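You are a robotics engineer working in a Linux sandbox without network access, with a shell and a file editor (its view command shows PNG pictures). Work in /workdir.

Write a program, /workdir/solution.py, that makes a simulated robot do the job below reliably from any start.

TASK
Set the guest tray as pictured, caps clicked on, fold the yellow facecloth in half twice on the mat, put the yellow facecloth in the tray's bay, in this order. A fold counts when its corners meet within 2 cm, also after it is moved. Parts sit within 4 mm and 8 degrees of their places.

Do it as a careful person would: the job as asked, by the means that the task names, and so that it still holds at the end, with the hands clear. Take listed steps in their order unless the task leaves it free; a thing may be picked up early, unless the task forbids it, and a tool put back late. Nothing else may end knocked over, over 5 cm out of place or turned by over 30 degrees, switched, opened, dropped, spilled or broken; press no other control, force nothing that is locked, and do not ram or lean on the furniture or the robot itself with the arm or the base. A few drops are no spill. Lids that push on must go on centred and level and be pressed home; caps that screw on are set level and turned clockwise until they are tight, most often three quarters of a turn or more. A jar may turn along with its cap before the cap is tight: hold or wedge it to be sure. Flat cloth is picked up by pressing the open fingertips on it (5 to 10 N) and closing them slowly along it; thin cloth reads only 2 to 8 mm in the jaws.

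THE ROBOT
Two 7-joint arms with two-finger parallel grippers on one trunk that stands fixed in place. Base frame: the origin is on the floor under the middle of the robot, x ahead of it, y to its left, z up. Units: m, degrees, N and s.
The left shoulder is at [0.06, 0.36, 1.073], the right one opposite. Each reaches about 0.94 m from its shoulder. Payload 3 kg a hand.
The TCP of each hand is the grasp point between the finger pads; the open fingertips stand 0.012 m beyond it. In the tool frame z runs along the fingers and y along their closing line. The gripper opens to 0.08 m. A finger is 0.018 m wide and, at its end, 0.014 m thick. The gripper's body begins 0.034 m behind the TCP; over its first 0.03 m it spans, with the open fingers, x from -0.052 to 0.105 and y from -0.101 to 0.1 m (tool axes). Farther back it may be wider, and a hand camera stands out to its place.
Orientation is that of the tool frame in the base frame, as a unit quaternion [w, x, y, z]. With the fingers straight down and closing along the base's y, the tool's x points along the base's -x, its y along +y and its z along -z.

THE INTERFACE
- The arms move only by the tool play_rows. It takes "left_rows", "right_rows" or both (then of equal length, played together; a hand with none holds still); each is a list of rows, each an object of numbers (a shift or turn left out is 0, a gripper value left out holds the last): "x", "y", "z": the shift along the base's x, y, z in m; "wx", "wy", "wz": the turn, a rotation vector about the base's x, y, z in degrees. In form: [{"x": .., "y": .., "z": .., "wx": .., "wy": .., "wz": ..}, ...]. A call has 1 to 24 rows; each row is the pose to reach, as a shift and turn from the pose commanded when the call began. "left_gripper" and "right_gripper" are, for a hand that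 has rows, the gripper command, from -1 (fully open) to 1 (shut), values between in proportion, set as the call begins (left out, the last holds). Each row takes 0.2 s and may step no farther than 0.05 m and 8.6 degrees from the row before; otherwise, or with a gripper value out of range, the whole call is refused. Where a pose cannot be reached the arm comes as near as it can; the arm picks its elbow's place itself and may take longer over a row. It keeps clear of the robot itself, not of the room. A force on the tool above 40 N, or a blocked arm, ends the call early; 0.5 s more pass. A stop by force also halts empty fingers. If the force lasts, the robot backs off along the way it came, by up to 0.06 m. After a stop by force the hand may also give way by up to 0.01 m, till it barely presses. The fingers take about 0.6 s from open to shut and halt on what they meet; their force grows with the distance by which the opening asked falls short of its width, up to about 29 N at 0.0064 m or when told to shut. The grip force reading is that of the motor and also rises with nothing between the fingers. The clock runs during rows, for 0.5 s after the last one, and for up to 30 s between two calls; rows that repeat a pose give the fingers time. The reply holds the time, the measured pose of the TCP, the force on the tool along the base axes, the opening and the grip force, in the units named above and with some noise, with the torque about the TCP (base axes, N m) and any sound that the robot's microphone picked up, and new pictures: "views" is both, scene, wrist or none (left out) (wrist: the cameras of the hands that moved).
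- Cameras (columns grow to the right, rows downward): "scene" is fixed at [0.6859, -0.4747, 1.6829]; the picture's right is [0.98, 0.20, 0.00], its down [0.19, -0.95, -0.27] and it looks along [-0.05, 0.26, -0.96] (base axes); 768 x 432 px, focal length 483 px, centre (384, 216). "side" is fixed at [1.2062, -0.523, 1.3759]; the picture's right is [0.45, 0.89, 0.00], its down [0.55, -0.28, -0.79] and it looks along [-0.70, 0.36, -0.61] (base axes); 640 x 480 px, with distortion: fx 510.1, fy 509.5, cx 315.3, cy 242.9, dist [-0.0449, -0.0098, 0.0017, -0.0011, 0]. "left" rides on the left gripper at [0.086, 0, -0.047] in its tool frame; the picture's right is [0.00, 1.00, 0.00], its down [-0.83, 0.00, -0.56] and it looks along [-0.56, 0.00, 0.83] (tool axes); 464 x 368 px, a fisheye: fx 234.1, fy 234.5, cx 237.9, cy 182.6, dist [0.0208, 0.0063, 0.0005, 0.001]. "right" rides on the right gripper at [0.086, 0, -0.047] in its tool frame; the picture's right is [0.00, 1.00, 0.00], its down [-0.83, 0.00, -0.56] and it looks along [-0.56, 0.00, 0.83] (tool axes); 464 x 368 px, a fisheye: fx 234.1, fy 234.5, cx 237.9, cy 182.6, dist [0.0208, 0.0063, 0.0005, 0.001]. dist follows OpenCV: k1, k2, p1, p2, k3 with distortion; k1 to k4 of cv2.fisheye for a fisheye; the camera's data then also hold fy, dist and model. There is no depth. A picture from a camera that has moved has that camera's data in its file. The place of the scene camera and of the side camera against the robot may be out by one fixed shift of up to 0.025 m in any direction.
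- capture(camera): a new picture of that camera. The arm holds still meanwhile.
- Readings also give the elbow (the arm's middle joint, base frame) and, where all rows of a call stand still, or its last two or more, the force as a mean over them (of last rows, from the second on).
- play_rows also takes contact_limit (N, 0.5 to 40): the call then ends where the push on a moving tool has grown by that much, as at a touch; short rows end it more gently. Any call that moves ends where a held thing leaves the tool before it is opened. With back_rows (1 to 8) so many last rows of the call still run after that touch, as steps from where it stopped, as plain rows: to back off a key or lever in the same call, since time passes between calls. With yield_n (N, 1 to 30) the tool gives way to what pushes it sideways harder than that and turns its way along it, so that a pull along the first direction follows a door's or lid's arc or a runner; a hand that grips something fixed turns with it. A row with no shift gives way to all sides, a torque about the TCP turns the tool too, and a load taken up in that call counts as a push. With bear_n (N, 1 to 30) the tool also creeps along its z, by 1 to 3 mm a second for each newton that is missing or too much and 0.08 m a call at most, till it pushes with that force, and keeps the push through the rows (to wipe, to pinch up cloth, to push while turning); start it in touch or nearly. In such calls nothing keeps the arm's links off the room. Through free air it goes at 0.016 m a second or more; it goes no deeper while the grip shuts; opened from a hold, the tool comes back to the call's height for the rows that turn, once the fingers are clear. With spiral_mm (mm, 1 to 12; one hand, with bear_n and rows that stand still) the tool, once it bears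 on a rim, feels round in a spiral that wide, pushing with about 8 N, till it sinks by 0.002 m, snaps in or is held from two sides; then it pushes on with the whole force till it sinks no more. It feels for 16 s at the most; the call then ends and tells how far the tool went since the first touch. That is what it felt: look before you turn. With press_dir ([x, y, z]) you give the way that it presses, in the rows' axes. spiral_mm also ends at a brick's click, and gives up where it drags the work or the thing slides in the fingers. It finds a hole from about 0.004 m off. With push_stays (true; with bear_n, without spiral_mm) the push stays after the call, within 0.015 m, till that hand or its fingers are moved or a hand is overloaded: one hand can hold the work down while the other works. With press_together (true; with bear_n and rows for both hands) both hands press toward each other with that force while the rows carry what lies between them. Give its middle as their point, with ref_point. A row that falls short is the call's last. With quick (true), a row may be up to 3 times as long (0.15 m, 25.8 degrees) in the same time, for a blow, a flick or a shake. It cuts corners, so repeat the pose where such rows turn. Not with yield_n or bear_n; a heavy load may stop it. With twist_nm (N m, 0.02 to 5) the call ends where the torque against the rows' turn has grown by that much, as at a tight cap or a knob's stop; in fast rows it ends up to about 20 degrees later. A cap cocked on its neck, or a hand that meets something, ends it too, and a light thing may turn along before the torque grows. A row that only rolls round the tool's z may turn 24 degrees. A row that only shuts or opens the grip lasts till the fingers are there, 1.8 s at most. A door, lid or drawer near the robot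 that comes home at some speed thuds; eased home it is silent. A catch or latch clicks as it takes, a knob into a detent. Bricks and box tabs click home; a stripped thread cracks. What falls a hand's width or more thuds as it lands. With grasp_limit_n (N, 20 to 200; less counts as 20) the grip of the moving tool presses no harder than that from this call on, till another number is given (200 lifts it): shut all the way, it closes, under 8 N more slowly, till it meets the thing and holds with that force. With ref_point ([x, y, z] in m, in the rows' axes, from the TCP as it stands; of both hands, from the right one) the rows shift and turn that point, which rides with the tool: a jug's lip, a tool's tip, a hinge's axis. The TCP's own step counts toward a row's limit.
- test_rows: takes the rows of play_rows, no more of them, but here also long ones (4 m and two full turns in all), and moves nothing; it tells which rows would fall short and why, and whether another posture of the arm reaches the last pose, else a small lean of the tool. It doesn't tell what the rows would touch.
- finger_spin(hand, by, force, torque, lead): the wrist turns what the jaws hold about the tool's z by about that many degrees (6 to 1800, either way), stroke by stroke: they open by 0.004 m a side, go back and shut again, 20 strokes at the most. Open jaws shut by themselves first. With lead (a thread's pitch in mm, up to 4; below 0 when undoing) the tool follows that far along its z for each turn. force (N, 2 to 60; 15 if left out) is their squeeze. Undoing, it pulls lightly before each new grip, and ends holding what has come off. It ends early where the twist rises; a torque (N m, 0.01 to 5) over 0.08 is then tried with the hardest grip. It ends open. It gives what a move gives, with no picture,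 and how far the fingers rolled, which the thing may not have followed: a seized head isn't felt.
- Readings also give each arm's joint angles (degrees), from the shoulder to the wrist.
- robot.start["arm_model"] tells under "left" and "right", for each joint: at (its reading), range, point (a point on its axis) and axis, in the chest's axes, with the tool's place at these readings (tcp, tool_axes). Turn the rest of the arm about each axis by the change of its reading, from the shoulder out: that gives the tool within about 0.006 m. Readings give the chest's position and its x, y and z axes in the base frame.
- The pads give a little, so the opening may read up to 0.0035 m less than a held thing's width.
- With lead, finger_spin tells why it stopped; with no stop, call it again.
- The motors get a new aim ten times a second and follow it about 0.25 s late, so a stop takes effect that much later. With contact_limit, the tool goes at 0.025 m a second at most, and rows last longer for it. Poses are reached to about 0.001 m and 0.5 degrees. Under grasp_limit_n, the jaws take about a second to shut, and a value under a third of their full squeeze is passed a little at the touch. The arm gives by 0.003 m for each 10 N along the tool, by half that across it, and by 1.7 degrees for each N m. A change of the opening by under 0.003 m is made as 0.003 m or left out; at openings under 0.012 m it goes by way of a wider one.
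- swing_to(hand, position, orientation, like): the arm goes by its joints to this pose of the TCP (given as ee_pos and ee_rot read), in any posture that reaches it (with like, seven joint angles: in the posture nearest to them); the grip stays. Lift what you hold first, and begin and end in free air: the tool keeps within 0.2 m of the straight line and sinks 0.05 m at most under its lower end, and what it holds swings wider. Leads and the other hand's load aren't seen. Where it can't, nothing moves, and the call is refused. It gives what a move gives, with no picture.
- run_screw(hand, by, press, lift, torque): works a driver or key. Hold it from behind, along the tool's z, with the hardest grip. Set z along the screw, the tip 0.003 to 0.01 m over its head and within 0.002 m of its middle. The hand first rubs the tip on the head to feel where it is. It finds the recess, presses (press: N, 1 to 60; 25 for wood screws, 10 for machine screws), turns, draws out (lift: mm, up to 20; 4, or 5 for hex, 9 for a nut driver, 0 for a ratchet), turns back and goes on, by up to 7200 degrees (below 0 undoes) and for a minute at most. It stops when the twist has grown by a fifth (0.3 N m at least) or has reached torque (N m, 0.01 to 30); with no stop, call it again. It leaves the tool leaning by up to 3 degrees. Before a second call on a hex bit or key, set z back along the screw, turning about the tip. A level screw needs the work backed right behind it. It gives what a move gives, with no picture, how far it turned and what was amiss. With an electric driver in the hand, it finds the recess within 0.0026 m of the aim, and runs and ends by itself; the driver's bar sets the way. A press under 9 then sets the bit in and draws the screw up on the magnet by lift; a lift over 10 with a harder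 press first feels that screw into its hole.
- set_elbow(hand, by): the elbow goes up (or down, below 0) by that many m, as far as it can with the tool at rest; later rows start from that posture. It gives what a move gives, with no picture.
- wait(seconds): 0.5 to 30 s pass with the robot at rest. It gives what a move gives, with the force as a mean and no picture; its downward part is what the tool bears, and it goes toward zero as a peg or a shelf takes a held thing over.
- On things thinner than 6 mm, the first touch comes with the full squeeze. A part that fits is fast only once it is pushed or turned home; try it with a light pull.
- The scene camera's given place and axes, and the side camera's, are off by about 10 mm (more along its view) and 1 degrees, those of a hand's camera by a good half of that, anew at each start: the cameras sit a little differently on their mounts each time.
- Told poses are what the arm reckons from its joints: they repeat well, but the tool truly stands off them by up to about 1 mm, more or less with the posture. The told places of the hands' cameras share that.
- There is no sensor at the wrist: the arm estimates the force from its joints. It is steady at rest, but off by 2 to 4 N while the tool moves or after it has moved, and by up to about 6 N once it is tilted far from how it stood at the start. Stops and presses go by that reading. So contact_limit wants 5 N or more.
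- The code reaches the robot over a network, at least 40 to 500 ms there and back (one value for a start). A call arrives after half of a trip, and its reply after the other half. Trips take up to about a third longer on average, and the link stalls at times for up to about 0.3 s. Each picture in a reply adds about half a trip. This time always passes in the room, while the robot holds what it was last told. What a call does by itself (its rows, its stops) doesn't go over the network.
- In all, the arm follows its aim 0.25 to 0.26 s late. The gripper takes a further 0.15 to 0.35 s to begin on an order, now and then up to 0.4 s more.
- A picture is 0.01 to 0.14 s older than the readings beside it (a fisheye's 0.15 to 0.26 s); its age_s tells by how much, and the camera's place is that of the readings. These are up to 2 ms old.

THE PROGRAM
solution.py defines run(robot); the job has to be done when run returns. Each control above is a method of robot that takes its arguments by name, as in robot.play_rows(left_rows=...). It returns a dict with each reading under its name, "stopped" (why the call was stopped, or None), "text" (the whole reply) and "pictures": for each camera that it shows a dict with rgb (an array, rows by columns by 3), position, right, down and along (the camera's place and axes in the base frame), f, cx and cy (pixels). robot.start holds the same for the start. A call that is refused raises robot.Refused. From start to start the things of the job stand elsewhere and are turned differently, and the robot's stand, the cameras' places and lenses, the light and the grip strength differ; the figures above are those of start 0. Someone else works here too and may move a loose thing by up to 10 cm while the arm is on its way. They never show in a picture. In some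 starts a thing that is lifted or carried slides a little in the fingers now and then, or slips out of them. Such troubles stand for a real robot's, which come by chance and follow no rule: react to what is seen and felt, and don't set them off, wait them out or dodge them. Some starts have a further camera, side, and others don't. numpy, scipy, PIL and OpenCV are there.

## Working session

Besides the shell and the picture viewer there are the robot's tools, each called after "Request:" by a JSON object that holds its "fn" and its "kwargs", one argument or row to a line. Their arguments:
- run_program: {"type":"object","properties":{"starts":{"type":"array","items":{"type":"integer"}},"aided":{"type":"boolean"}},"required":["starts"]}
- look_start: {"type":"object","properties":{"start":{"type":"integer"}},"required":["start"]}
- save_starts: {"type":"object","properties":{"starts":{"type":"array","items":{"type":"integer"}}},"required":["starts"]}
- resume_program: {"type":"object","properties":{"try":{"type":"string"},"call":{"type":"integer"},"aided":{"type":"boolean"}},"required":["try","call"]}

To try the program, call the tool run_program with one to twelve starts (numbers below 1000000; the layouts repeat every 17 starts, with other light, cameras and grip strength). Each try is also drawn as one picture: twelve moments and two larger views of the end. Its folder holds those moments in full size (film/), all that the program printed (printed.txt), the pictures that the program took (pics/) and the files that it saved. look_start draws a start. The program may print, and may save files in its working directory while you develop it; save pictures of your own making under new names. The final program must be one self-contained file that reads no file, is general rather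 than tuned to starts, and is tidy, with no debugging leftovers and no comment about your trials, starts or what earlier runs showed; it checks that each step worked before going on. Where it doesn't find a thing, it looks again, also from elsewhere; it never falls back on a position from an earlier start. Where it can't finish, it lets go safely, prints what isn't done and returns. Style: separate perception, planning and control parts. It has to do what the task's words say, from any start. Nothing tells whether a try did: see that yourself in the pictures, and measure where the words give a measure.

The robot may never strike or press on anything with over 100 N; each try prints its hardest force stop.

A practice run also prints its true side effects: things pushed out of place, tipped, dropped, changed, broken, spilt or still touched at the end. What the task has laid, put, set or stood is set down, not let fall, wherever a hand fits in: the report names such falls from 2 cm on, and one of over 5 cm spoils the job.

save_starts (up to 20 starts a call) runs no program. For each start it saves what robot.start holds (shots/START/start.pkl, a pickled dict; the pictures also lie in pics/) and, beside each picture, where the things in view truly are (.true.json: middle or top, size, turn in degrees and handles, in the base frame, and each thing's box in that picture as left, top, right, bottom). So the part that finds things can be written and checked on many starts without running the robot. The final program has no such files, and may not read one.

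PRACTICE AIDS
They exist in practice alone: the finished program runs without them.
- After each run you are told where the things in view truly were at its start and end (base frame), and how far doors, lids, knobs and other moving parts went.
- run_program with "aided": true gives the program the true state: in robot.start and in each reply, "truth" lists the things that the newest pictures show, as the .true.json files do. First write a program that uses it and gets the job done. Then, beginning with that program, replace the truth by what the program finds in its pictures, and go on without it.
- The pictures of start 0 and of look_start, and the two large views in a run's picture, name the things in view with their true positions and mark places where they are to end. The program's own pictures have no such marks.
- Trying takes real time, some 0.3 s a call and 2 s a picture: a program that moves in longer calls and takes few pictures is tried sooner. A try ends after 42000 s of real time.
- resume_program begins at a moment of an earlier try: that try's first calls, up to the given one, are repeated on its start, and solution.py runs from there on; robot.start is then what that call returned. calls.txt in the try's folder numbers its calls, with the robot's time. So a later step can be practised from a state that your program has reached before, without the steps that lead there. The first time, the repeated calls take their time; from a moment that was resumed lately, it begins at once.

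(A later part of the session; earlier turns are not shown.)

```bash
cd /workdir && ls && wc -l src/*.py
```

```text
__pycache__
ba.py
build.py
cam.py
clo.py
cs.py
dev.py
ed.py
exp
f2.py
fm.py
lg.sh
lib.py
looks.py
mont.py
off.py
pairs.py
pics
py
res.sh
runs
sh.py
shots
snaps.py
solution.py
src
start0
tr.py
ts.py
v
xlib.py
   135 src/a_base.py
   105 src/a_kit.py
   185 src/b_view.py
   294 src/c_find.py
   162 src/d_cloth.py
   305 src/e_plan.py
   232 src/e_plan2.py
   141 src/f_rig.py
   131 src/g_worker.py
   186 src/h_tray.py
   213 src/i_cloth.py
  2089 total
```

```bash
cd /workdir && cat src/a_base.py src/a_kit.py
```

```text
"""Set the guest tray, fold the facecloth twice on the mat and lay it in the tray's bay.

Everything is reckoned in the bench frame: its origin is on the table top under the middle
of the mat, x runs toward the tray, y toward the instruction board and z up. A hand's pose
is the vector (x, y, z, yaw, pitch, roll) in metres and degrees. At yaw 0 the jaws close
along y and the hand camera looks toward +x; pitch leans the fingers toward the yaw.
"""
from dataclasses import dataclass
from functools import cached_property

import cv2
import numpy as np
from scipy import ndimage
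from scipy.spatial.transform import Rotation


# ======================================================================================
# Geometry
# ======================================================================================

FINGERS_DOWN = np.diag([-1.0, 1.0, -1.0])


class Trouble(Exception):
    """A step could not be done."""


def wrap(angle, near=0.0, period=360.0):
    """The equivalent of an angle that lies nearest to another."""
    return (angle - near + period / 2) % period - period / 2 + near


def heading(vector):
    return float(np.degrees(np.arctan2(vector[1], vector[0])))


def direction(degrees):
    return np.array([np.cos(np.radians(degrees)), np.sin(np.radians(degrees))])


def length(vector):
    return float(np.linalg.norm(vector))


def pose(xy, z, yaw, pitch=0.0, roll=0.0):
    return np.array([xy[0], xy[1], z, yaw, pitch, roll], float)


def raised(hand_pose, by):
    return hand_pose + [0, 0, by, 0, 0, 0]


def at_height(hand_pose, z):
    return raised(hand_pose, z - hand_pose[2])


def steps_between(start, goal, step=0.04, turn=7.5):
    """How many rows a straight move takes."""
    change = goal - start
    return max(1, int(np.ceil(max(length(change[:3]) / step, np.abs(change[3:]).sum() / turn))))


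def line(start, goal, count):
    return [start + (goal - start) * (k + 1) / count for k in range(count)]


@dataclass
class Frame:
    """A rigid transform; calling it maps points from the frame into its parent."""
    origin: np.ndarray
    axes: np.ndarray

    @staticmethod
    def level(x, y, z, yaw):
        return Frame(np.array([x, y, z], float), Rotation.from_euler("z", yaw, degrees=True).as_matrix())

    @staticmethod
    def of_hand(hand_pose):
        yaw, pitch, roll = hand_pose[3:]
        turn = Rotation.from_euler("ZYX", [yaw, -pitch, roll], degrees=True).as_matrix()
        return Frame(np.array(hand_pose[:3], float), turn @ FINGERS_DOWN)

    @staticmethod
    def of_step(step):
        """From a shift and a rotation vector in radians."""
        return Frame(np.array(step[:3], float), Rotation.from_rotvec(step[3:6]).as_matrix())

    def __call__(self, points):
        return np.asarray(points, float) @ self.axes.T + self.origin

    def __matmul__(self, other):
        return Frame(self(other.origin), self.axes @ other.axes)

    def inverse(self):
        return Frame(-self.origin @ self.axes, self.axes.T)

    def local(self, points):
        return (np.asarray(points, float) - self.origin) @ self.axes

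    @property
    def xy(self):
        return self.origin[:2]

    @property
    def yaw(self):
        return heading(self.axes[:, 0])

    def hand_pose(self, near_yaw):
        yaw, pitch, roll = Rotation.from_matrix(self.axes @ FINGERS_DOWN).as_euler("ZYX", degrees=True)
        return np.array([*self.origin, wrap(yaw, near_yaw), -pitch, roll])


def rectangle(half_x, half_y, z, centre=(0.0, 0.0)):
    return np.array([[centre[0] + a * half_x, centre[1] + b * half_y, z]
                     for a, b in ((1, 1), (-1, 1), (-1, -1), (1, -1))])


def circle(radius, z, centre=(0.0, 0.0), count=36):
    angles = np.linspace(0, 2 * np.pi, count, endpoint=False)
    return np.column_stack([centre[0] + radius * np.cos(angles), centre[1] + radius * np.sin(angles), np.full(count, z)])


def rounded(half_x, half_y, radius, z):
    """A rectangle with round corners."""
    quarter = np.linspace(0, 90, 5)
    return np.array([corner + [*radius * direction(90 * k + angle), 0]
                     for k, corner in enumerate(rectangle(half_x - radius, half_y - radius, z)) for angle in quarter])


def resample(loop, spacing, measure=None):
    """Evenly spaced points along a closed line; the spacing is taken on its image, if one is given."""
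    measure = loop if measure is None else measure
    run = np.r_[0, np.cumsum(np.linalg.norm(np.roll(measure, -1, 0) - measure, axis=1))]
    marks = np.linspace(0, run[-1], int(np.clip(run[-1] / spacing, 12, 400)), endpoint=False)
    return np.column_stack([np.interp(marks, run, column) for column in np.vstack([loop, loop[:1]]).T])


# ======================================================================================
# The things of the job: their sizes, colours and places in the picture
# ======================================================================================

TABLE_HEIGHT = 0.74
TABLE_END, TABLE_FRONT = -0.182, -0.208
MAT_HALF, MAT_TOP = np.array([0.148, 0.158]), 0.003

# The instruction board leans back behind the tray.
BOARD_SPAN, BOARD_FOOT, BOARD_LEAN, BOARD_LENGTH = (-0.005, 0.45), 0.184, 29.0, 0.32

# Colours are (ln R/G, ln G/B), taken against the grey of the table.
COLOURS = {"mat": (-0.19, 0.11), "wood": (0.155, 0.32), "yellow": (0.27, 0.95), "teal": (-0.85, -0.01),
           "pink": (0.46, -0.17), "cream": (0.04, 0.135), "orange": (0.55, 0.7), "blue": (-0.27, -0.38),
           "green": (-0.2, 0.27), "brown": (0.22, 0.17)}

# The tray's frame lies under the middle of its bay.
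TRAY_BESIDE_MAT = np.array([0.27, 0.08])
TRAY_ENDS, TRAY_HALF_WIDTH, TRAY_FLOOR, TRAY_WALL = (-0.085, 0.255), 0.084, 0.008, 0.021
TRAY_FEET = (-0.06, 0.235)
SOCKETS = [(0.1093 + 0.04065 * k, 0.05) for k in range(4)]
DISH_FRAME, POT_RING = (0.1338, -0.0396), (0.2163, -0.0396)
TRAY_RIMS = ([resample(rectangle(0.085, TRAY_HALF_WIDTH, TRAY_WALL, (x, 0)), 0.005) for x in (0.0, 0.17)]
             + [resample(rectangle(0.0375, 0.0275, 0.0135, DISH_FRAME), 0.004), circle(0.025, 0.0185, POT_RING)]
             + [circle(0.018, 0.026, centre) for centre in SOCKETS])


@dataclass(frozen=True, eq=False)
class Shape:
    """A kind of part. Its frame lies under its middle, with x along its longer side.

    A label hides the colour between two heights; sure is the share of outline that identifies it.
    """
    half: tuple
    height: float
    solids: tuple
    is_round: bool = False
    hollow: bool = False
    label: tuple = None
    sure: float = 0.7

    @property
    def radius(self):
        return self.half[0] if self.is_round else float(np.hypot(*self.half))

    @cached_property
    def skin(self):
        """Points all over its outside."""
        points = []
        for rings in self.solids:
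            for low, high in zip(rings, rings[1:]):
                for share in np.linspace(0, 1, 2 + int((high[0, 2] - low[0, 2]) / 0.006)):
                    points.append(resample(low + share * (high - low), 0.004))
        return np.vstack(points + [resample(self.solids[-1][-1] * [0.5, 0.5, 1], 0.006)])


def turned_shape(*solids, **traits):
    rings = tuple(tuple(circle(radius, z) for radius, z in profile) for profile in solids)
    radius = max(radius for profile in solids for radius, _ in profile)
    return Shape((radius, radius), solids[-1][-1][1], rings, is_round=True, **traits)


def block_shape(half, height, corner, bevel=0.0, **traits):
    levels = ((bevel, 0.0), (0.0, bevel), (0.0, height - bevel), (bevel, height))
    rings = tuple(rounded(half[0] - inset, half[1] - inset, corner - inset, z) for inset, z in levels)
    return Shape(half, height, (rings,), **traits)


BOTTLE = turned_shape([(0.013, 0.0), (0.015, 0.004), (0.015, 0.061), (0.009, 0.068)],
                      [(0.0075, 0.068), (0.0075, 0.08)], label=(0.02, 0.054), sure=0.45)
CAP = turned_shape([(0.012, 0.0), (0.012, 0.017)])
POT = turned_shape([(0.022, 0.0), (0.022, 0.046)], hollow=True, sure=0.45)
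LID = turned_shape([(0.018, 0.0), (0.018, 0.008)], [(0.023, 0.008), (0.023, 0.018)])
DISH = block_shape((0.035, 0.025), 0.019, 0.004, hollow=True, sure=0.85)
REST = block_shape((0.031, 0.021), 0.012, 0.001)
SOAP = block_shape((0.025, 0.016), 0.018, 0.005, bevel=0.003)
DISH_RIM = resample(rounded(0.0335, 0.0235, 0.003, DISH.height), 0.003)


@dataclass(frozen=True, eq=False)
class Part:
    """A part, and its place in the tray's frame: where it stands and on which other part."""
    name: str
    shape: Shape
    colour: str
    place: tuple
    base: "Part" = None


def kit():
    """The parts in the order of the instruction sheet."""
    colours = ("teal", "pink", "cream", "orange")
    bottles = [Part(f"{c} bottle", BOTTLE, c, (*xy, TRAY_FLOOR)) for c, xy in zip(colours, SOCKETS)]
    caps = [Part(f"{b.colour} cap", CAP, b.colour, (*b.place[:2], TRAY_FLOOR + 0.068), b) for b in bottles]
    dish = Part("soap dish", DISH, None, (*DISH_FRAME, TRAY_FLOOR))
    rest = Part("soap rest", REST, "brown", (*DISH_FRAME, TRAY_FLOOR + 0.004), dish)
    soap = Part("soap", SOAP, "green", (*DISH_FRAME, TRAY_FLOOR + 0.016), rest)
    pot = Part("cotton pot", POT, "blue", (*POT_RING, TRAY_FLOOR))
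    lid = Part("pot lid", LID, "wood", (*POT_RING, TRAY_FLOOR + 0.039), pot)
    return [*bottles, *caps, dish, rest, soap, pot, lid]


KIT = kit()
```

```bash
cd /workdir && cat src/b_view.py src/c_find.py
```

```text
# ======================================================================================
# Perception: pictures
# ======================================================================================

class View:
    """A picture with its lens, its camera's frame and the camera's idea of grey."""

    def __init__(self, picture, bench, mount=None, grey=None):
        self.rgb = picture["rgb"]
        self.focal = np.array([picture["f"], picture.get("fy", picture["f"])])
        self.centre = np.array([picture["cx"], picture["cy"]]) - 0.5
        self.fisheye = picture.get("model") == "fisheye"
        self.dist = picture.get("dist")
        axes = Rotation.from_matrix(np.column_stack([picture[k] for k in ("right", "down", "along")]))
        self.told = Frame(np.array(picture["position"], float), axes.as_matrix())
        self.place(bench, mount)
        logs = np.log(cv2.GaussianBlur(self.rgb.astype(np.float32), (0, 0), 0.8) + 4)
        self.light = logs.mean(2)
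        self.chroma = logs[..., :2] - logs[..., 1:]
        self.grey = self._commonest_bright_colour() if grey is None else grey
        self._likeness = {}

    def _commonest_bright_colour(self):
        colours = self.chroma[self.light > np.percentile(self.light, 60)][::7]
        grey = np.median(colours, axis=0)
        for radius in (0.2, 0.1, 0.05):
            near = np.linalg.norm(colours - grey, axis=1) < radius
            grey = np.median(colours[near], axis=0) if near.any() else grey
        return grey

    def place(self, bench, mount=None):
        """Put the camera into the bench frame, corrected by the error of its mount."""
        self.frame = bench.inverse() @ self.told
        if mount is not None:
            self.frame = self.frame @ mount

    def project(self, points):
        local = self.frame.local(points)
        xy, depth = local[..., :2], local[..., 2:]
        if self.fisheye:
            radius = np.maximum(np.linalg.norm(xy, axis=-1, keepdims=True), 1e-9)
            angle = np.arctan2(radius, depth)
            xy = xy / radius * angle * np.polyval([*self.dist[::-1], 1.0], angle ** 2)
        else:
            xy = xy / np.maximum(depth, 1e-6)
            if self.dist is not None:
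                square = np.minimum(np.sum(xy ** 2, axis=-1, keepdims=True), 2.0)
                xy = xy * np.polyval([self.dist[4], self.dist[1], self.dist[0], 1.0], square)
        return xy * self.focal + self.centre

    def shows(self, points, margin=3):
        pixels = self.project(points)
        inside = np.all((pixels > margin) & (pixels < np.array(self.rgb.shape[1::-1]) - 1 - margin), axis=-1)
        return inside & (np.linalg.norm(pixels - self.centre, axis=-1) < self.focal[0] * 1.05)

    def sample(self, image, pixels, outside=np.nan):
        """Values of a one-channel image at fractional pixels."""
        return ndimage.map_coordinates(image, [pixels[..., 1], pixels[..., 0]], order=1, cval=outside)

    def likeness(self, colour):
        """How much each pixel is of that colour, from 0 to 1; shade makes no difference."""
        if colour not in self._likeness:
            wanted = np.array(COLOURS[colour], np.float32)
            size = length(wanted)
            tint = self.chroma - self.grey
            if colour == "yellow":
                burnt_out = cv2.GaussianBlur(self.rgb[..., 0], (0, 0), 0.8) > 248
                tint[..., 0] = np.where(burnt_out, np.maximum(tint[..., 0], tint[..., 1] * wanted[0] / wanted[1]), tint[..., 0])
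            along = tint @ wanted / size ** 2
            aside = tint @ (wanted[::-1] * [1, -1]) / size
            too_strong = np.clip(along - (1.35 if size < 0.6 else 2.0), 0, None) / 0.5
            hue = np.exp(-(aside / (0.035 + 0.2 * size)) ** 4 - too_strong ** 2)
            likeness = np.clip(along / 0.85, 0, 1) * hue * (self.light > 3.0)
            if colour == "cream":
                glare = np.clip((cv2.GaussianBlur(self.rgb.max(2), (0, 0), 0.8) - 244.0) / 8, 0, 1)
                likeness = np.maximum(likeness, glare * (self.light > 5.3))
            self._likeness[colour] = likeness.astype(np.float32)
        return self._likeness[colour]

    @cached_property
    def ridges(self):
        """Thin bright lines, such as the tops of walls."""
        return 10 * (cv2.GaussianBlur(self.light, (0, 0), 0.6) - cv2.GaussianBlur(self.light, (0, 0), 3.0))

    @cached_property
    def white_ridges(self):
        return self.ridges * np.exp(-(np.linalg.norm(self.chroma - self.grey, axis=2) / 0.17) ** 4)


class Chart:
    """A grid of cells over a level area: rows run along y, columns along x."""

    def __init__(self, low, high, cell):
        self.low, self.cell = np.array(low, float), cell
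        self.xy = np.stack(np.meshgrid(*(np.arange(a, b, cell) for a, b in zip(low, high))), axis=-1)

    def points(self, z):
        return np.dstack([self.xy, np.full(self.xy.shape[:2], z)])

    def of(self, view, image, z):
        """The image as seen from straight above, for things at that height."""
        pixels = view.project(self.points(z)).astype(np.float32)
        return cv2.remap(image.astype(np.float32), pixels[..., 0], pixels[..., 1], cv2.INTER_LINEAR)

    def stencil(self, weights, span, yaw):
        """A filter whose weights(x, y) are given in a turned frame."""
        marks = np.arange(-int(span / self.cell), int(span / self.cell) + 1) * self.cell
        x, y = np.meshgrid(marks, marks)
        c, s = direction(yaw)
        return weights(c * x + s * y, c * y - s * x).astype(np.float32)

    def matches(self, layers, span, yaws, count, apart):
        """The best (score, xy, yaw) of laying stencils on maps; layers lists (map, weights)."""
        scores = np.array([sum(cv2.filter2D(chart, -1, self.stencil(weights, span, yaw), borderType=cv2.BORDER_CONSTANT)
                               for chart, weights in layers) for yaw in yaws])
        best, found = scores.max(0), []
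        for _ in range(count):
            cell = np.unravel_index(np.argmax(best), best.shape)
            found.append((float(best[cell]), self.xy[cell], yaws[np.argmax(scores[:, cell[0], cell[1]])]))
            best[np.linalg.norm(self.xy - self.xy[cell], axis=-1) < apart] = -np.inf
        return found


def box_distance(x, y, half):
    """How far points lie outside a rectangle; negative within."""
    return np.maximum(np.abs(x) - half[0], np.abs(y) - half[1])


def contrast(inside, outside):
    """Weights that take the mean over one region less the mean over another."""
    return inside / max(inside.sum(), 1) - outside / max(outside.sum(), 1)


def trace_edge(view, image, loop, reach, ridge=False):
    """Look across a closed line for the step down from its inside to its outside, or for a ridge.

    Returns the line's points, its outward normals in the picture, the pixels of the steps and
    whether there is a clear one.
    """
    pixels = view.project(loop)
    tangent = np.roll(pixels, -1, 0) - np.roll(pixels, 1, 0)
    normals = tangent[:, ::-1] * [1, -1] / np.maximum(np.linalg.norm(tangent, axis=1, keepdims=True), 1e-9)
    normals *= np.sign(np.sum((pixels - pixels.mean(0)) * normals))
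    offsets = np.arange(-reach - 1.5, reach + 1.51, 0.5)
    profiles = view.sample(image, pixels[:, None] + normals[:, None] * offsets[:, None])
    slopes = np.nan_to_num(profiles[:, 2:-2] if ridge else profiles[:, :-4] - profiles[:, 4:])
    best = np.argmax(slopes[:, 1:-1], axis=1) + 1
    before, peak, after = (slopes[np.arange(len(loop)), best + k] for k in (-1, 0, 1))
    shift = offsets[best + 2] + 0.25 * (before - after) / np.minimum(before - 2 * peak + after, -1e-9)
    clear = (peak >= before) & (peak >= after) & (peak > 0.22)
    return loop, normals, pixels + normals * np.where(clear, shift, 0)[:, None], clear


def fit_edges(trace, project, spread, reaches, slack=0.0):
    """Fit parameters so that a model's lines fall on the edges in the pictures.

    trace(parameters, reach) gives what trace_edge does for each picture, and
    project(parameters, k, points) the pixels of those points in picture k. The parameters start
    from zero and are held there loosely by spread. Blur may swell or shrink an outline by up to
    slack pixels. Returns the parameters and the share of the lines that fits.
    """
    spread = np.array(spread, float)
    free = np.flatnonzero(spread)
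    values, swell = np.zeros(len(spread)), 0.0
    for reach in reaches:
        traced = trace(values, reach)
        clear = np.concatenate([entry[3] for entry in traced])

        def misses(trial):
            return np.concatenate([np.sum((project(trial, k, points) - edges) * normals, axis=1)
                                   for k, (points, normals, edges, _) in enumerate(traced)])

        miss = misses(values)
        slopes = np.column_stack([(misses(values + 1e-3 * step) - miss) / 1e-3 for step in np.diag(spread)[free]])
        change = np.zeros(len(free))
        for _ in range(8):
            left = miss + slopes @ change
            trust = clear / (1 + ((left + swell) / (0.35 * reach)) ** 2)
            swell = np.clip(-trust @ left / (trust.sum() + 5), -slack, slack)
            system = slopes.T @ (slopes * trust[:, None]) + np.eye(len(free))
            change = -np.linalg.solve(system, slopes.T @ (trust * (miss + swell)) + values[free] / spread[free])
        values[free] += change * spread[free]
    return values, float(np.sum(clear & (np.abs(misses(values) + swell) < 1.2)) / max(len(clear), 1))


# ======================================================================================
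# Perception: the mat, the tray and the parts
# ======================================================================================

ON_TABLE = (0.01, 0.01, 0, 0, 0, 0.2)
IN_JAWS = (0.001, 0.001, 0.005, 0.1, 0.1, 0.02)
SHOWS_ABOVE = {BOTTLE: 0.05, CAP: 0.004, POT: 0.015, LID: 0.007, DISH: 0.0, REST: 0.011, SOAP: 0.004}
SHARE_IN_PLACE = {BOTTLE: 0.5, CAP: 0.5, POT: 0.4, LID: 0.18, DISH: 0.45, REST: 0.4, SOAP: 0.5}
BENCH_CHART = Chart((TABLE_END, TABLE_FRONT - 0.02), (0.68, 0.2), 0.002)
MAT_CHART = Chart((-0.28, -0.28), (0.4, 0.24), 0.006)


def find_bench(views):
    """Roughly where the mat lies with the tray beside it, from pictures placed in the base frame."""
    chart = Chart((0.0, -0.8), (1.3, 0.8), 0.01)
    green, wood = (np.max([chart.of(view, view.likeness(colour), TABLE_HEIGHT) for view in views], axis=0)
                   for colour in ("mat", "wood"))
    tray_middle = TRAY_BESIDE_MAT + [np.mean(TRAY_ENDS), 0]

    def mat_weights(x, y):
        distance = box_distance(x, y, MAT_HALF)
        return contrast((distance < 0) & (distance > -0.07), (distance > 0) & (distance < 0.04))

    def tray_weights(x, y):
        distance = box_distance(x - tray_middle[0], y - tray_middle[1], (0.17, TRAY_HALF_WIDTH))
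        return contrast(distance < 0, (distance > 0) & (distance < 0.03))

    layers = [(green, mat_weights), (wood, tray_weights)]
    score, xy, yaw = chart.matches(layers, 0.6, np.arange(-180, 180, 3), 1, 0.1)[0]
    return Frame.level(*xy, TABLE_HEIGHT, yaw) if score > 0.6 else None


def calibrate(views, bench, reaches, mount=None):
    """Fit the mat's place and the hand camera's mount to pictures of the mat's edge."""
    mount = mount or Frame.of_step(np.zeros(6))
    edge = resample(rectangle(*MAT_HALF, MAT_TOP), 0.004)

    def frames(values):
        return bench @ Frame.level(values[0], values[1], 0, values[2]), mount @ Frame.of_step(values[3:])

    def trace(values, reach):
        for view in views:
            view.place(*frames(values))
        return [trace_edge(view, view.likeness("mat"), edge, reach) for view in views]

    def project(values, k, points):
        views[k].place(*frames(values))
        return views[k].project(points)

    values, _ = fit_edges(trace, project, (0.03, 0.03, 3, 0.01, 0.01, 0.02, 0.02, 0.02, 0.02), reaches)
    shares = [clear[view.shows(edge)].mean() for view, (*_, clear) in zip(views, trace(values, 1.5))]
    return *frames(values), float(np.mean(shares))


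def fit_lines(view, image, lines, frame, spread, reaches, ridge=False):
    """Fit a thing's frame to one picture; lines(frame) lists its closed lines and which points count."""
    def trace(values, reach):
        placed = frame @ Frame.of_step(values)
        pieces = []
        for loop, counts in lines(placed):
            _, *traced = trace_edge(view, image, placed(loop), reach, ridge)
            pieces.append([column[counts] for column in (loop, *traced)])
        return [[np.concatenate(column) for column in zip(*pieces)]]

    values, share = fit_edges(trace, lambda trial, _, points: view.project((frame @ Frame.of_step(trial))(points)),
                              spread, reaches, 0.0 if ridge else 1.1)
    return frame @ Frame.of_step(values), share


def outlines(view, shape, frame, above=-1.0):
    """The outline of a shape in a picture, in the shape's own frame, and where it shows the shape's colour."""
    hulls = []
    for rings in shape.solids:
        points = np.vstack(rings)
        pixels = view.project(frame(points)).astype(np.float32)
        order = cv2.convexHull(pixels, returnPoints=False).ravel()
        hulls.append((resample(points[order], 2.0, pixels[order]), pixels[order]))
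    lines = []
    for loop, own in hulls:
        counts = loop[:, 2] > above
        if shape.label:
            counts &= (loop[:, 2] < shape.label[0]) | (loop[:, 2] > shape.label[1])
        for other in (hull for _, hull in hulls if hull is not own):
            counts &= [cv2.pointPolygonTest(other, tuple(pixel), True) < -1 for pixel in view.project(frame(loop))]
        lines.append((loop, counts))
    return lines


def fit_part(view, part, frame, spread=ON_TABLE, reaches=(6, 3, 2), above=-1.0):
    """Refine where a part is. Returns its frame and the share of its outline that fits."""
    if part.shape is DISH:
        rim = [(DISH_RIM, np.ones(len(DISH_RIM), bool))]
        return fit_lines(view, view.white_ridges, lambda _: rim, frame, spread, reaches, ridge=True)
    if part.shape.is_round:
        spread = (*spread[:5], 0)
    return fit_lines(view, view.likeness(part.colour), lambda placed: outlines(view, part.shape, placed, above),
                     frame, spread, reaches)


def search_part(view, part, support):
    """Places in a picture where the part may stand, as (share that fits, frame), the best first.

    support(xy) is the height of what it would stand on.
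    """
    shape = part.shape
    image = view.likeness(part.colour) if part.colour else np.clip(view.white_ridges, 0, 1)

    def weights(x, y):
        distance = np.hypot(x, y) - shape.radius if shape.is_round else box_distance(x, y, shape.half)
        band = (distance > 0.002) & (distance < 0.008)
        if shape.hollow:
            return contrast((distance < 0) & (distance > -0.004), band | (np.abs(distance + 0.009) < 0.003))
        return contrast(distance < 0, band)

    chart = BENCH_CHART.of(view, image, 0.062 if shape is BOTTLE else shape.height)
    yaws = [0] if shape.is_round else np.arange(0, 180, 10)
    found = []
    for score, xy, yaw in BENCH_CHART.matches([(chart, weights)], shape.radius + 0.012, yaws, 3, shape.half[1]):
        if score > 0.15:
            frame, share = fit_part(view, part, Frame.level(*xy, support(xy), yaw))
            found.append((share, frame))
    return sorted(found, key=lambda entry: -entry[0])


def fit_tray(view, frame, hidden=None):
    """Refine where the tray is. Returns its frame and the share of its rims in sight that fits."""
    def in_sight(points):
        return view.shows(points) & (hidden is None or view.sample(hidden, view.project(points), 1) == 0)

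    return fit_lines(view, view.ridges, lambda placed: [(rim, in_sight(placed(rim))) for rim in TRAY_RIMS],
                     frame, (0.01, 0.01, 0, 0, 0, 0.05), (5, 3, 2), ridge=True)


def search_tray(view, support):
    """The tray's likeliest frame in a picture that shows most of it, and the share that fits."""
    chart = Chart((-0.35, -0.25), (0.75, 0.3), 0.003)

    def rims(x, y):
        walls = np.abs(box_distance(np.abs(x) - 0.085, y, (0.085, TRAY_HALF_WIDTH))) < 0.003
        return contrast(walls, np.zeros_like(walls))

    def body(x, y):
        distance = box_distance(x, y, (0.172, TRAY_HALF_WIDTH))
        return contrast(distance < 0, (distance > 0.004) & (distance < 0.02))

    wood = view.likeness("wood")
    layers = [(chart.of(view, wood, TRAY_WALL), body), (chart.of(view, np.clip(view.ridges, 0, 1) * wood, TRAY_WALL), rims)]
    fits = []
    for _, middle, yaw in chart.matches(layers, 0.22, np.arange(-40, 41, 2), 2, 0.02):
        xy = middle - 0.085 * direction(yaw)
        fits.append(fit_tray(view, Frame.level(*xy, support(middle), yaw)))
    return max(fits, key=lambda fit: fit[1])


def silhouette(view, points):
    """The pixels that the hull of these points covers."""
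    mask = np.zeros(view.light.shape, np.uint8)
    cv2.fillConvexPoly(mask, cv2.convexHull(np.round(view.project(points)).astype(np.int32)), 1)
    return mask


def cloth_mask(view):
    """The pixels of the cloth, with its white stripes."""
    yellow = view.likeness("yellow") > 0.78
    if yellow.any():
        yellow &= view.light > np.percentile(view.light[yellow], 70) - 0.8
    yellow = cv2.morphologyEx(yellow.astype(np.uint8), cv2.MORPH_OPEN, disc(2))
    count, labels, stats, _ = cv2.connectedComponentsWithStats(cv2.morphologyEx(yellow, cv2.MORPH_CLOSE, disc(9)))
    return labels == 1 + np.argmax(stats[1:, cv2.CC_STAT_AREA]) if count > 1 else labels > 0


def disc(radius):
    return cv2.getStructuringElement(cv2.MORPH_ELLIPSE, (2 * radius + 1,) * 2)


class Scene:
    """What is known of the bench: the tray, the loose and the placed parts, and what else is in the way."""

    def __init__(self):
        self.tray = None
        self.loose = {}
        self.placed = {}
        self.cloth = np.zeros((0, 3))
        self.clutter = np.zeros((0, 3))

    @staticmethod
    def ground(xy):
        return MAT_TOP if box_distance(*xy, MAT_HALF) < 0 else 0.0

    def over_tray(self, xy, margin=0.0):
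        x, y, _ = self.tray.local([*xy, 0])
        return box_distance(x - np.mean(TRAY_ENDS), y, (0.17, TRAY_HALF_WIDTH)) < margin

    def support(self, xy):
        return TRAY_FLOOR - self.tray.local([*xy, 0])[2] if self.over_tray(xy) else self.ground(xy)

    def place_of(self, part):
        """Where a part belongs: in its holder, or squarely on the part that bears it."""
        if part.base in self.placed:
            return self.tray @ self.placed[part.base] @ Frame.level(0, 0, part.place[2] - part.base.place[2], 0)
        return self.tray @ Frame.level(*part.place, 0)

    def frames(self):
        return {**self.loose, **{part: self.tray @ frame for part, frame in self.placed.items()}}

    def expect_tray(self, xy, yaw):
        """Stand the tray on its feet there; with one end on the mat it slopes a little."""
        near, far = (self.ground(xy + x * direction(yaw)) for x in TRAY_FEET)
        slope = (far - near) / (TRAY_FEET[1] - TRAY_FEET[0])
        self.tray = Frame.level(*xy, near - slope * TRAY_FEET[0], yaw) @ Frame.of_step([0, 0, 0, 0, -slope, 0])

    def see_tray(self, view, search=True):
        """Update the tray from a picture; tells whether it was found."""
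        hidden = np.zeros(view.light.shape, np.uint8)
        for part, frame in self.frames().items():
            hidden |= silhouette(view, frame(part.shape.skin)) * (part in self.placed)
        frame, share = fit_tray(view, self.tray, hidden) if self.tray else (None, 0.0)
        if share < 0.55 and search:
            frame, share = search_tray(view, self.ground)
        if share >= (0.55 if search else 0.4):
            self.expect_tray(frame.xy, frame.yaw)
        return share >= (0.55 if search else 0.4)

    def see_placed(self, view, part, limit):
        """Update a part that should stand within that distance of its place; tells whether it does."""
        place = self.place_of(part)
        frame, share = fit_part(view, part, place, above=SHOWS_ABOVE[part.shape])
        error = place.inverse() @ frame
        NOTE('see_placed', part.name, share, error.xy, error.yaw)
        there = share >= SHARE_IN_PLACE[part.shape] and length(error.xy) < limit and abs(error.yaw) < 6
        if there:
            self.placed[part] = self.tray.inverse() @ frame
        return there

    def see_cloth(self, view):
        """Update the area that the cloth covers; tells whether it was found."""
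        xy = MAT_CHART.xy[MAT_CHART.of(view, cloth_mask(view), 0.015) > 0.5]
        self.cloth = np.column_stack([xy, np.full(len(xy), 0.05)])
        return len(xy) * MAT_CHART.cell ** 2 > 0.008

    def _is_other_part(self, view, part, frame):
        """Whether a match lies on a taller part that is known to be there."""
        middle = tuple(view.project(frame([0, 0, part.shape.height])))
        return any(cv2.pointPolygonTest(cv2.convexHull(view.project(place(other.shape.skin)).astype(np.float32)),
                                        middle, False) > 0
                   for other, place in self.frames().items()
                   if other is not part and other.shape.height > 1.5 * part.shape.height and other.colour == part.colour)

    def _find(self, view, part):
        """The part's best match in a picture, as (share that fits, frame), or None."""
        if part in self.loose and view.shows(self.loose[part].origin):
            frame, share = fit_part(view, part, self.loose[part])
            if share >= part.shape.sure and length(frame.xy - self.loose[part].xy) < 0.008:
                return share, frame
        matches = [(share, frame) for share, frame in search_part(view, part, self.support)
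                   if share >= part.shape.sure and not self._is_other_part(view, part, frame)]
        return matches[0] if matches else None

    def survey(self, views):
        """Find all parts that are not placed anew, each from the picture that shows it best."""
        self.loose = {}
        for part in KIT:
            matches = [(share - 0.5 * length(frame.xy - view.frame.xy), frame) for view in views
                       if part not in self.placed and (match := self._find(view, part)) for share, frame in [match]]
            if matches:
                self.loose[part] = max(matches, key=lambda match: match[0])[1]
        self.clutter = np.vstack([self._clutter(view, views) for view in views])

    def see_part(self, view, wanted):
        """Update one part from a close picture, and any other that has plainly moved. Tells whether it was found."""
        for part in [part for part in self.loose if part is not wanted]:
            match = self._find(view, part)
            if match and match[0] > max(0.85, part.shape.sure) and length(match[1].xy - self.loose[part].xy) > 0.008:
                self.loose[part] = match[1]
        match = self._find(view, wanted)
        if match:
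            self.loose[wanted] = match[1]
        return match is not None

    def _clutter(self, view, views):
        """Points on the edges of unknown things, for the cells that this picture sees most steeply."""
        known = silhouette(view, self.tray(np.vstack(TRAY_RIMS + [TRAY_RIMS[k] * [1, 1, 0] for k in (0, 1)])))
        for part, frame in self.loose.items():
            known |= silhouette(view, frame(part.shape.skin))
        smooth = cv2.GaussianBlur(view.light, (0, 0), 0.8)
        edges = np.hypot(cv2.Sobel(smooth, -1, 1, 0), cv2.Sobel(smooth, -1, 0, 1)) > 0.42
        chart = BENCH_CHART.of(view, edges & (cv2.dilate(known, disc(6)) == 0), 0.015) > 0.5
        chart = cv2.morphologyEx(cv2.morphologyEx(chart.astype(np.uint8), cv2.MORPH_CLOSE, disc(6)), cv2.MORPH_OPEN, disc(3))
        xy = BENCH_CHART.xy[chart > 0]
        steepest = np.argmin([np.linalg.norm(xy - other.frame.xy, axis=1) for other in views], axis=0) == views.index(view)
        xy = xy[steepest & (xy[:, 0] > MAT_HALF[0] + 0.03) & (xy[:, 1] > TABLE_FRONT + 0.015) & (xy[:, 1] < 0.16)]
        return np.vstack([np.column_stack([xy[::3], np.full(len(xy[::3]), z)]) for z in (0.008, 0.022)])
```

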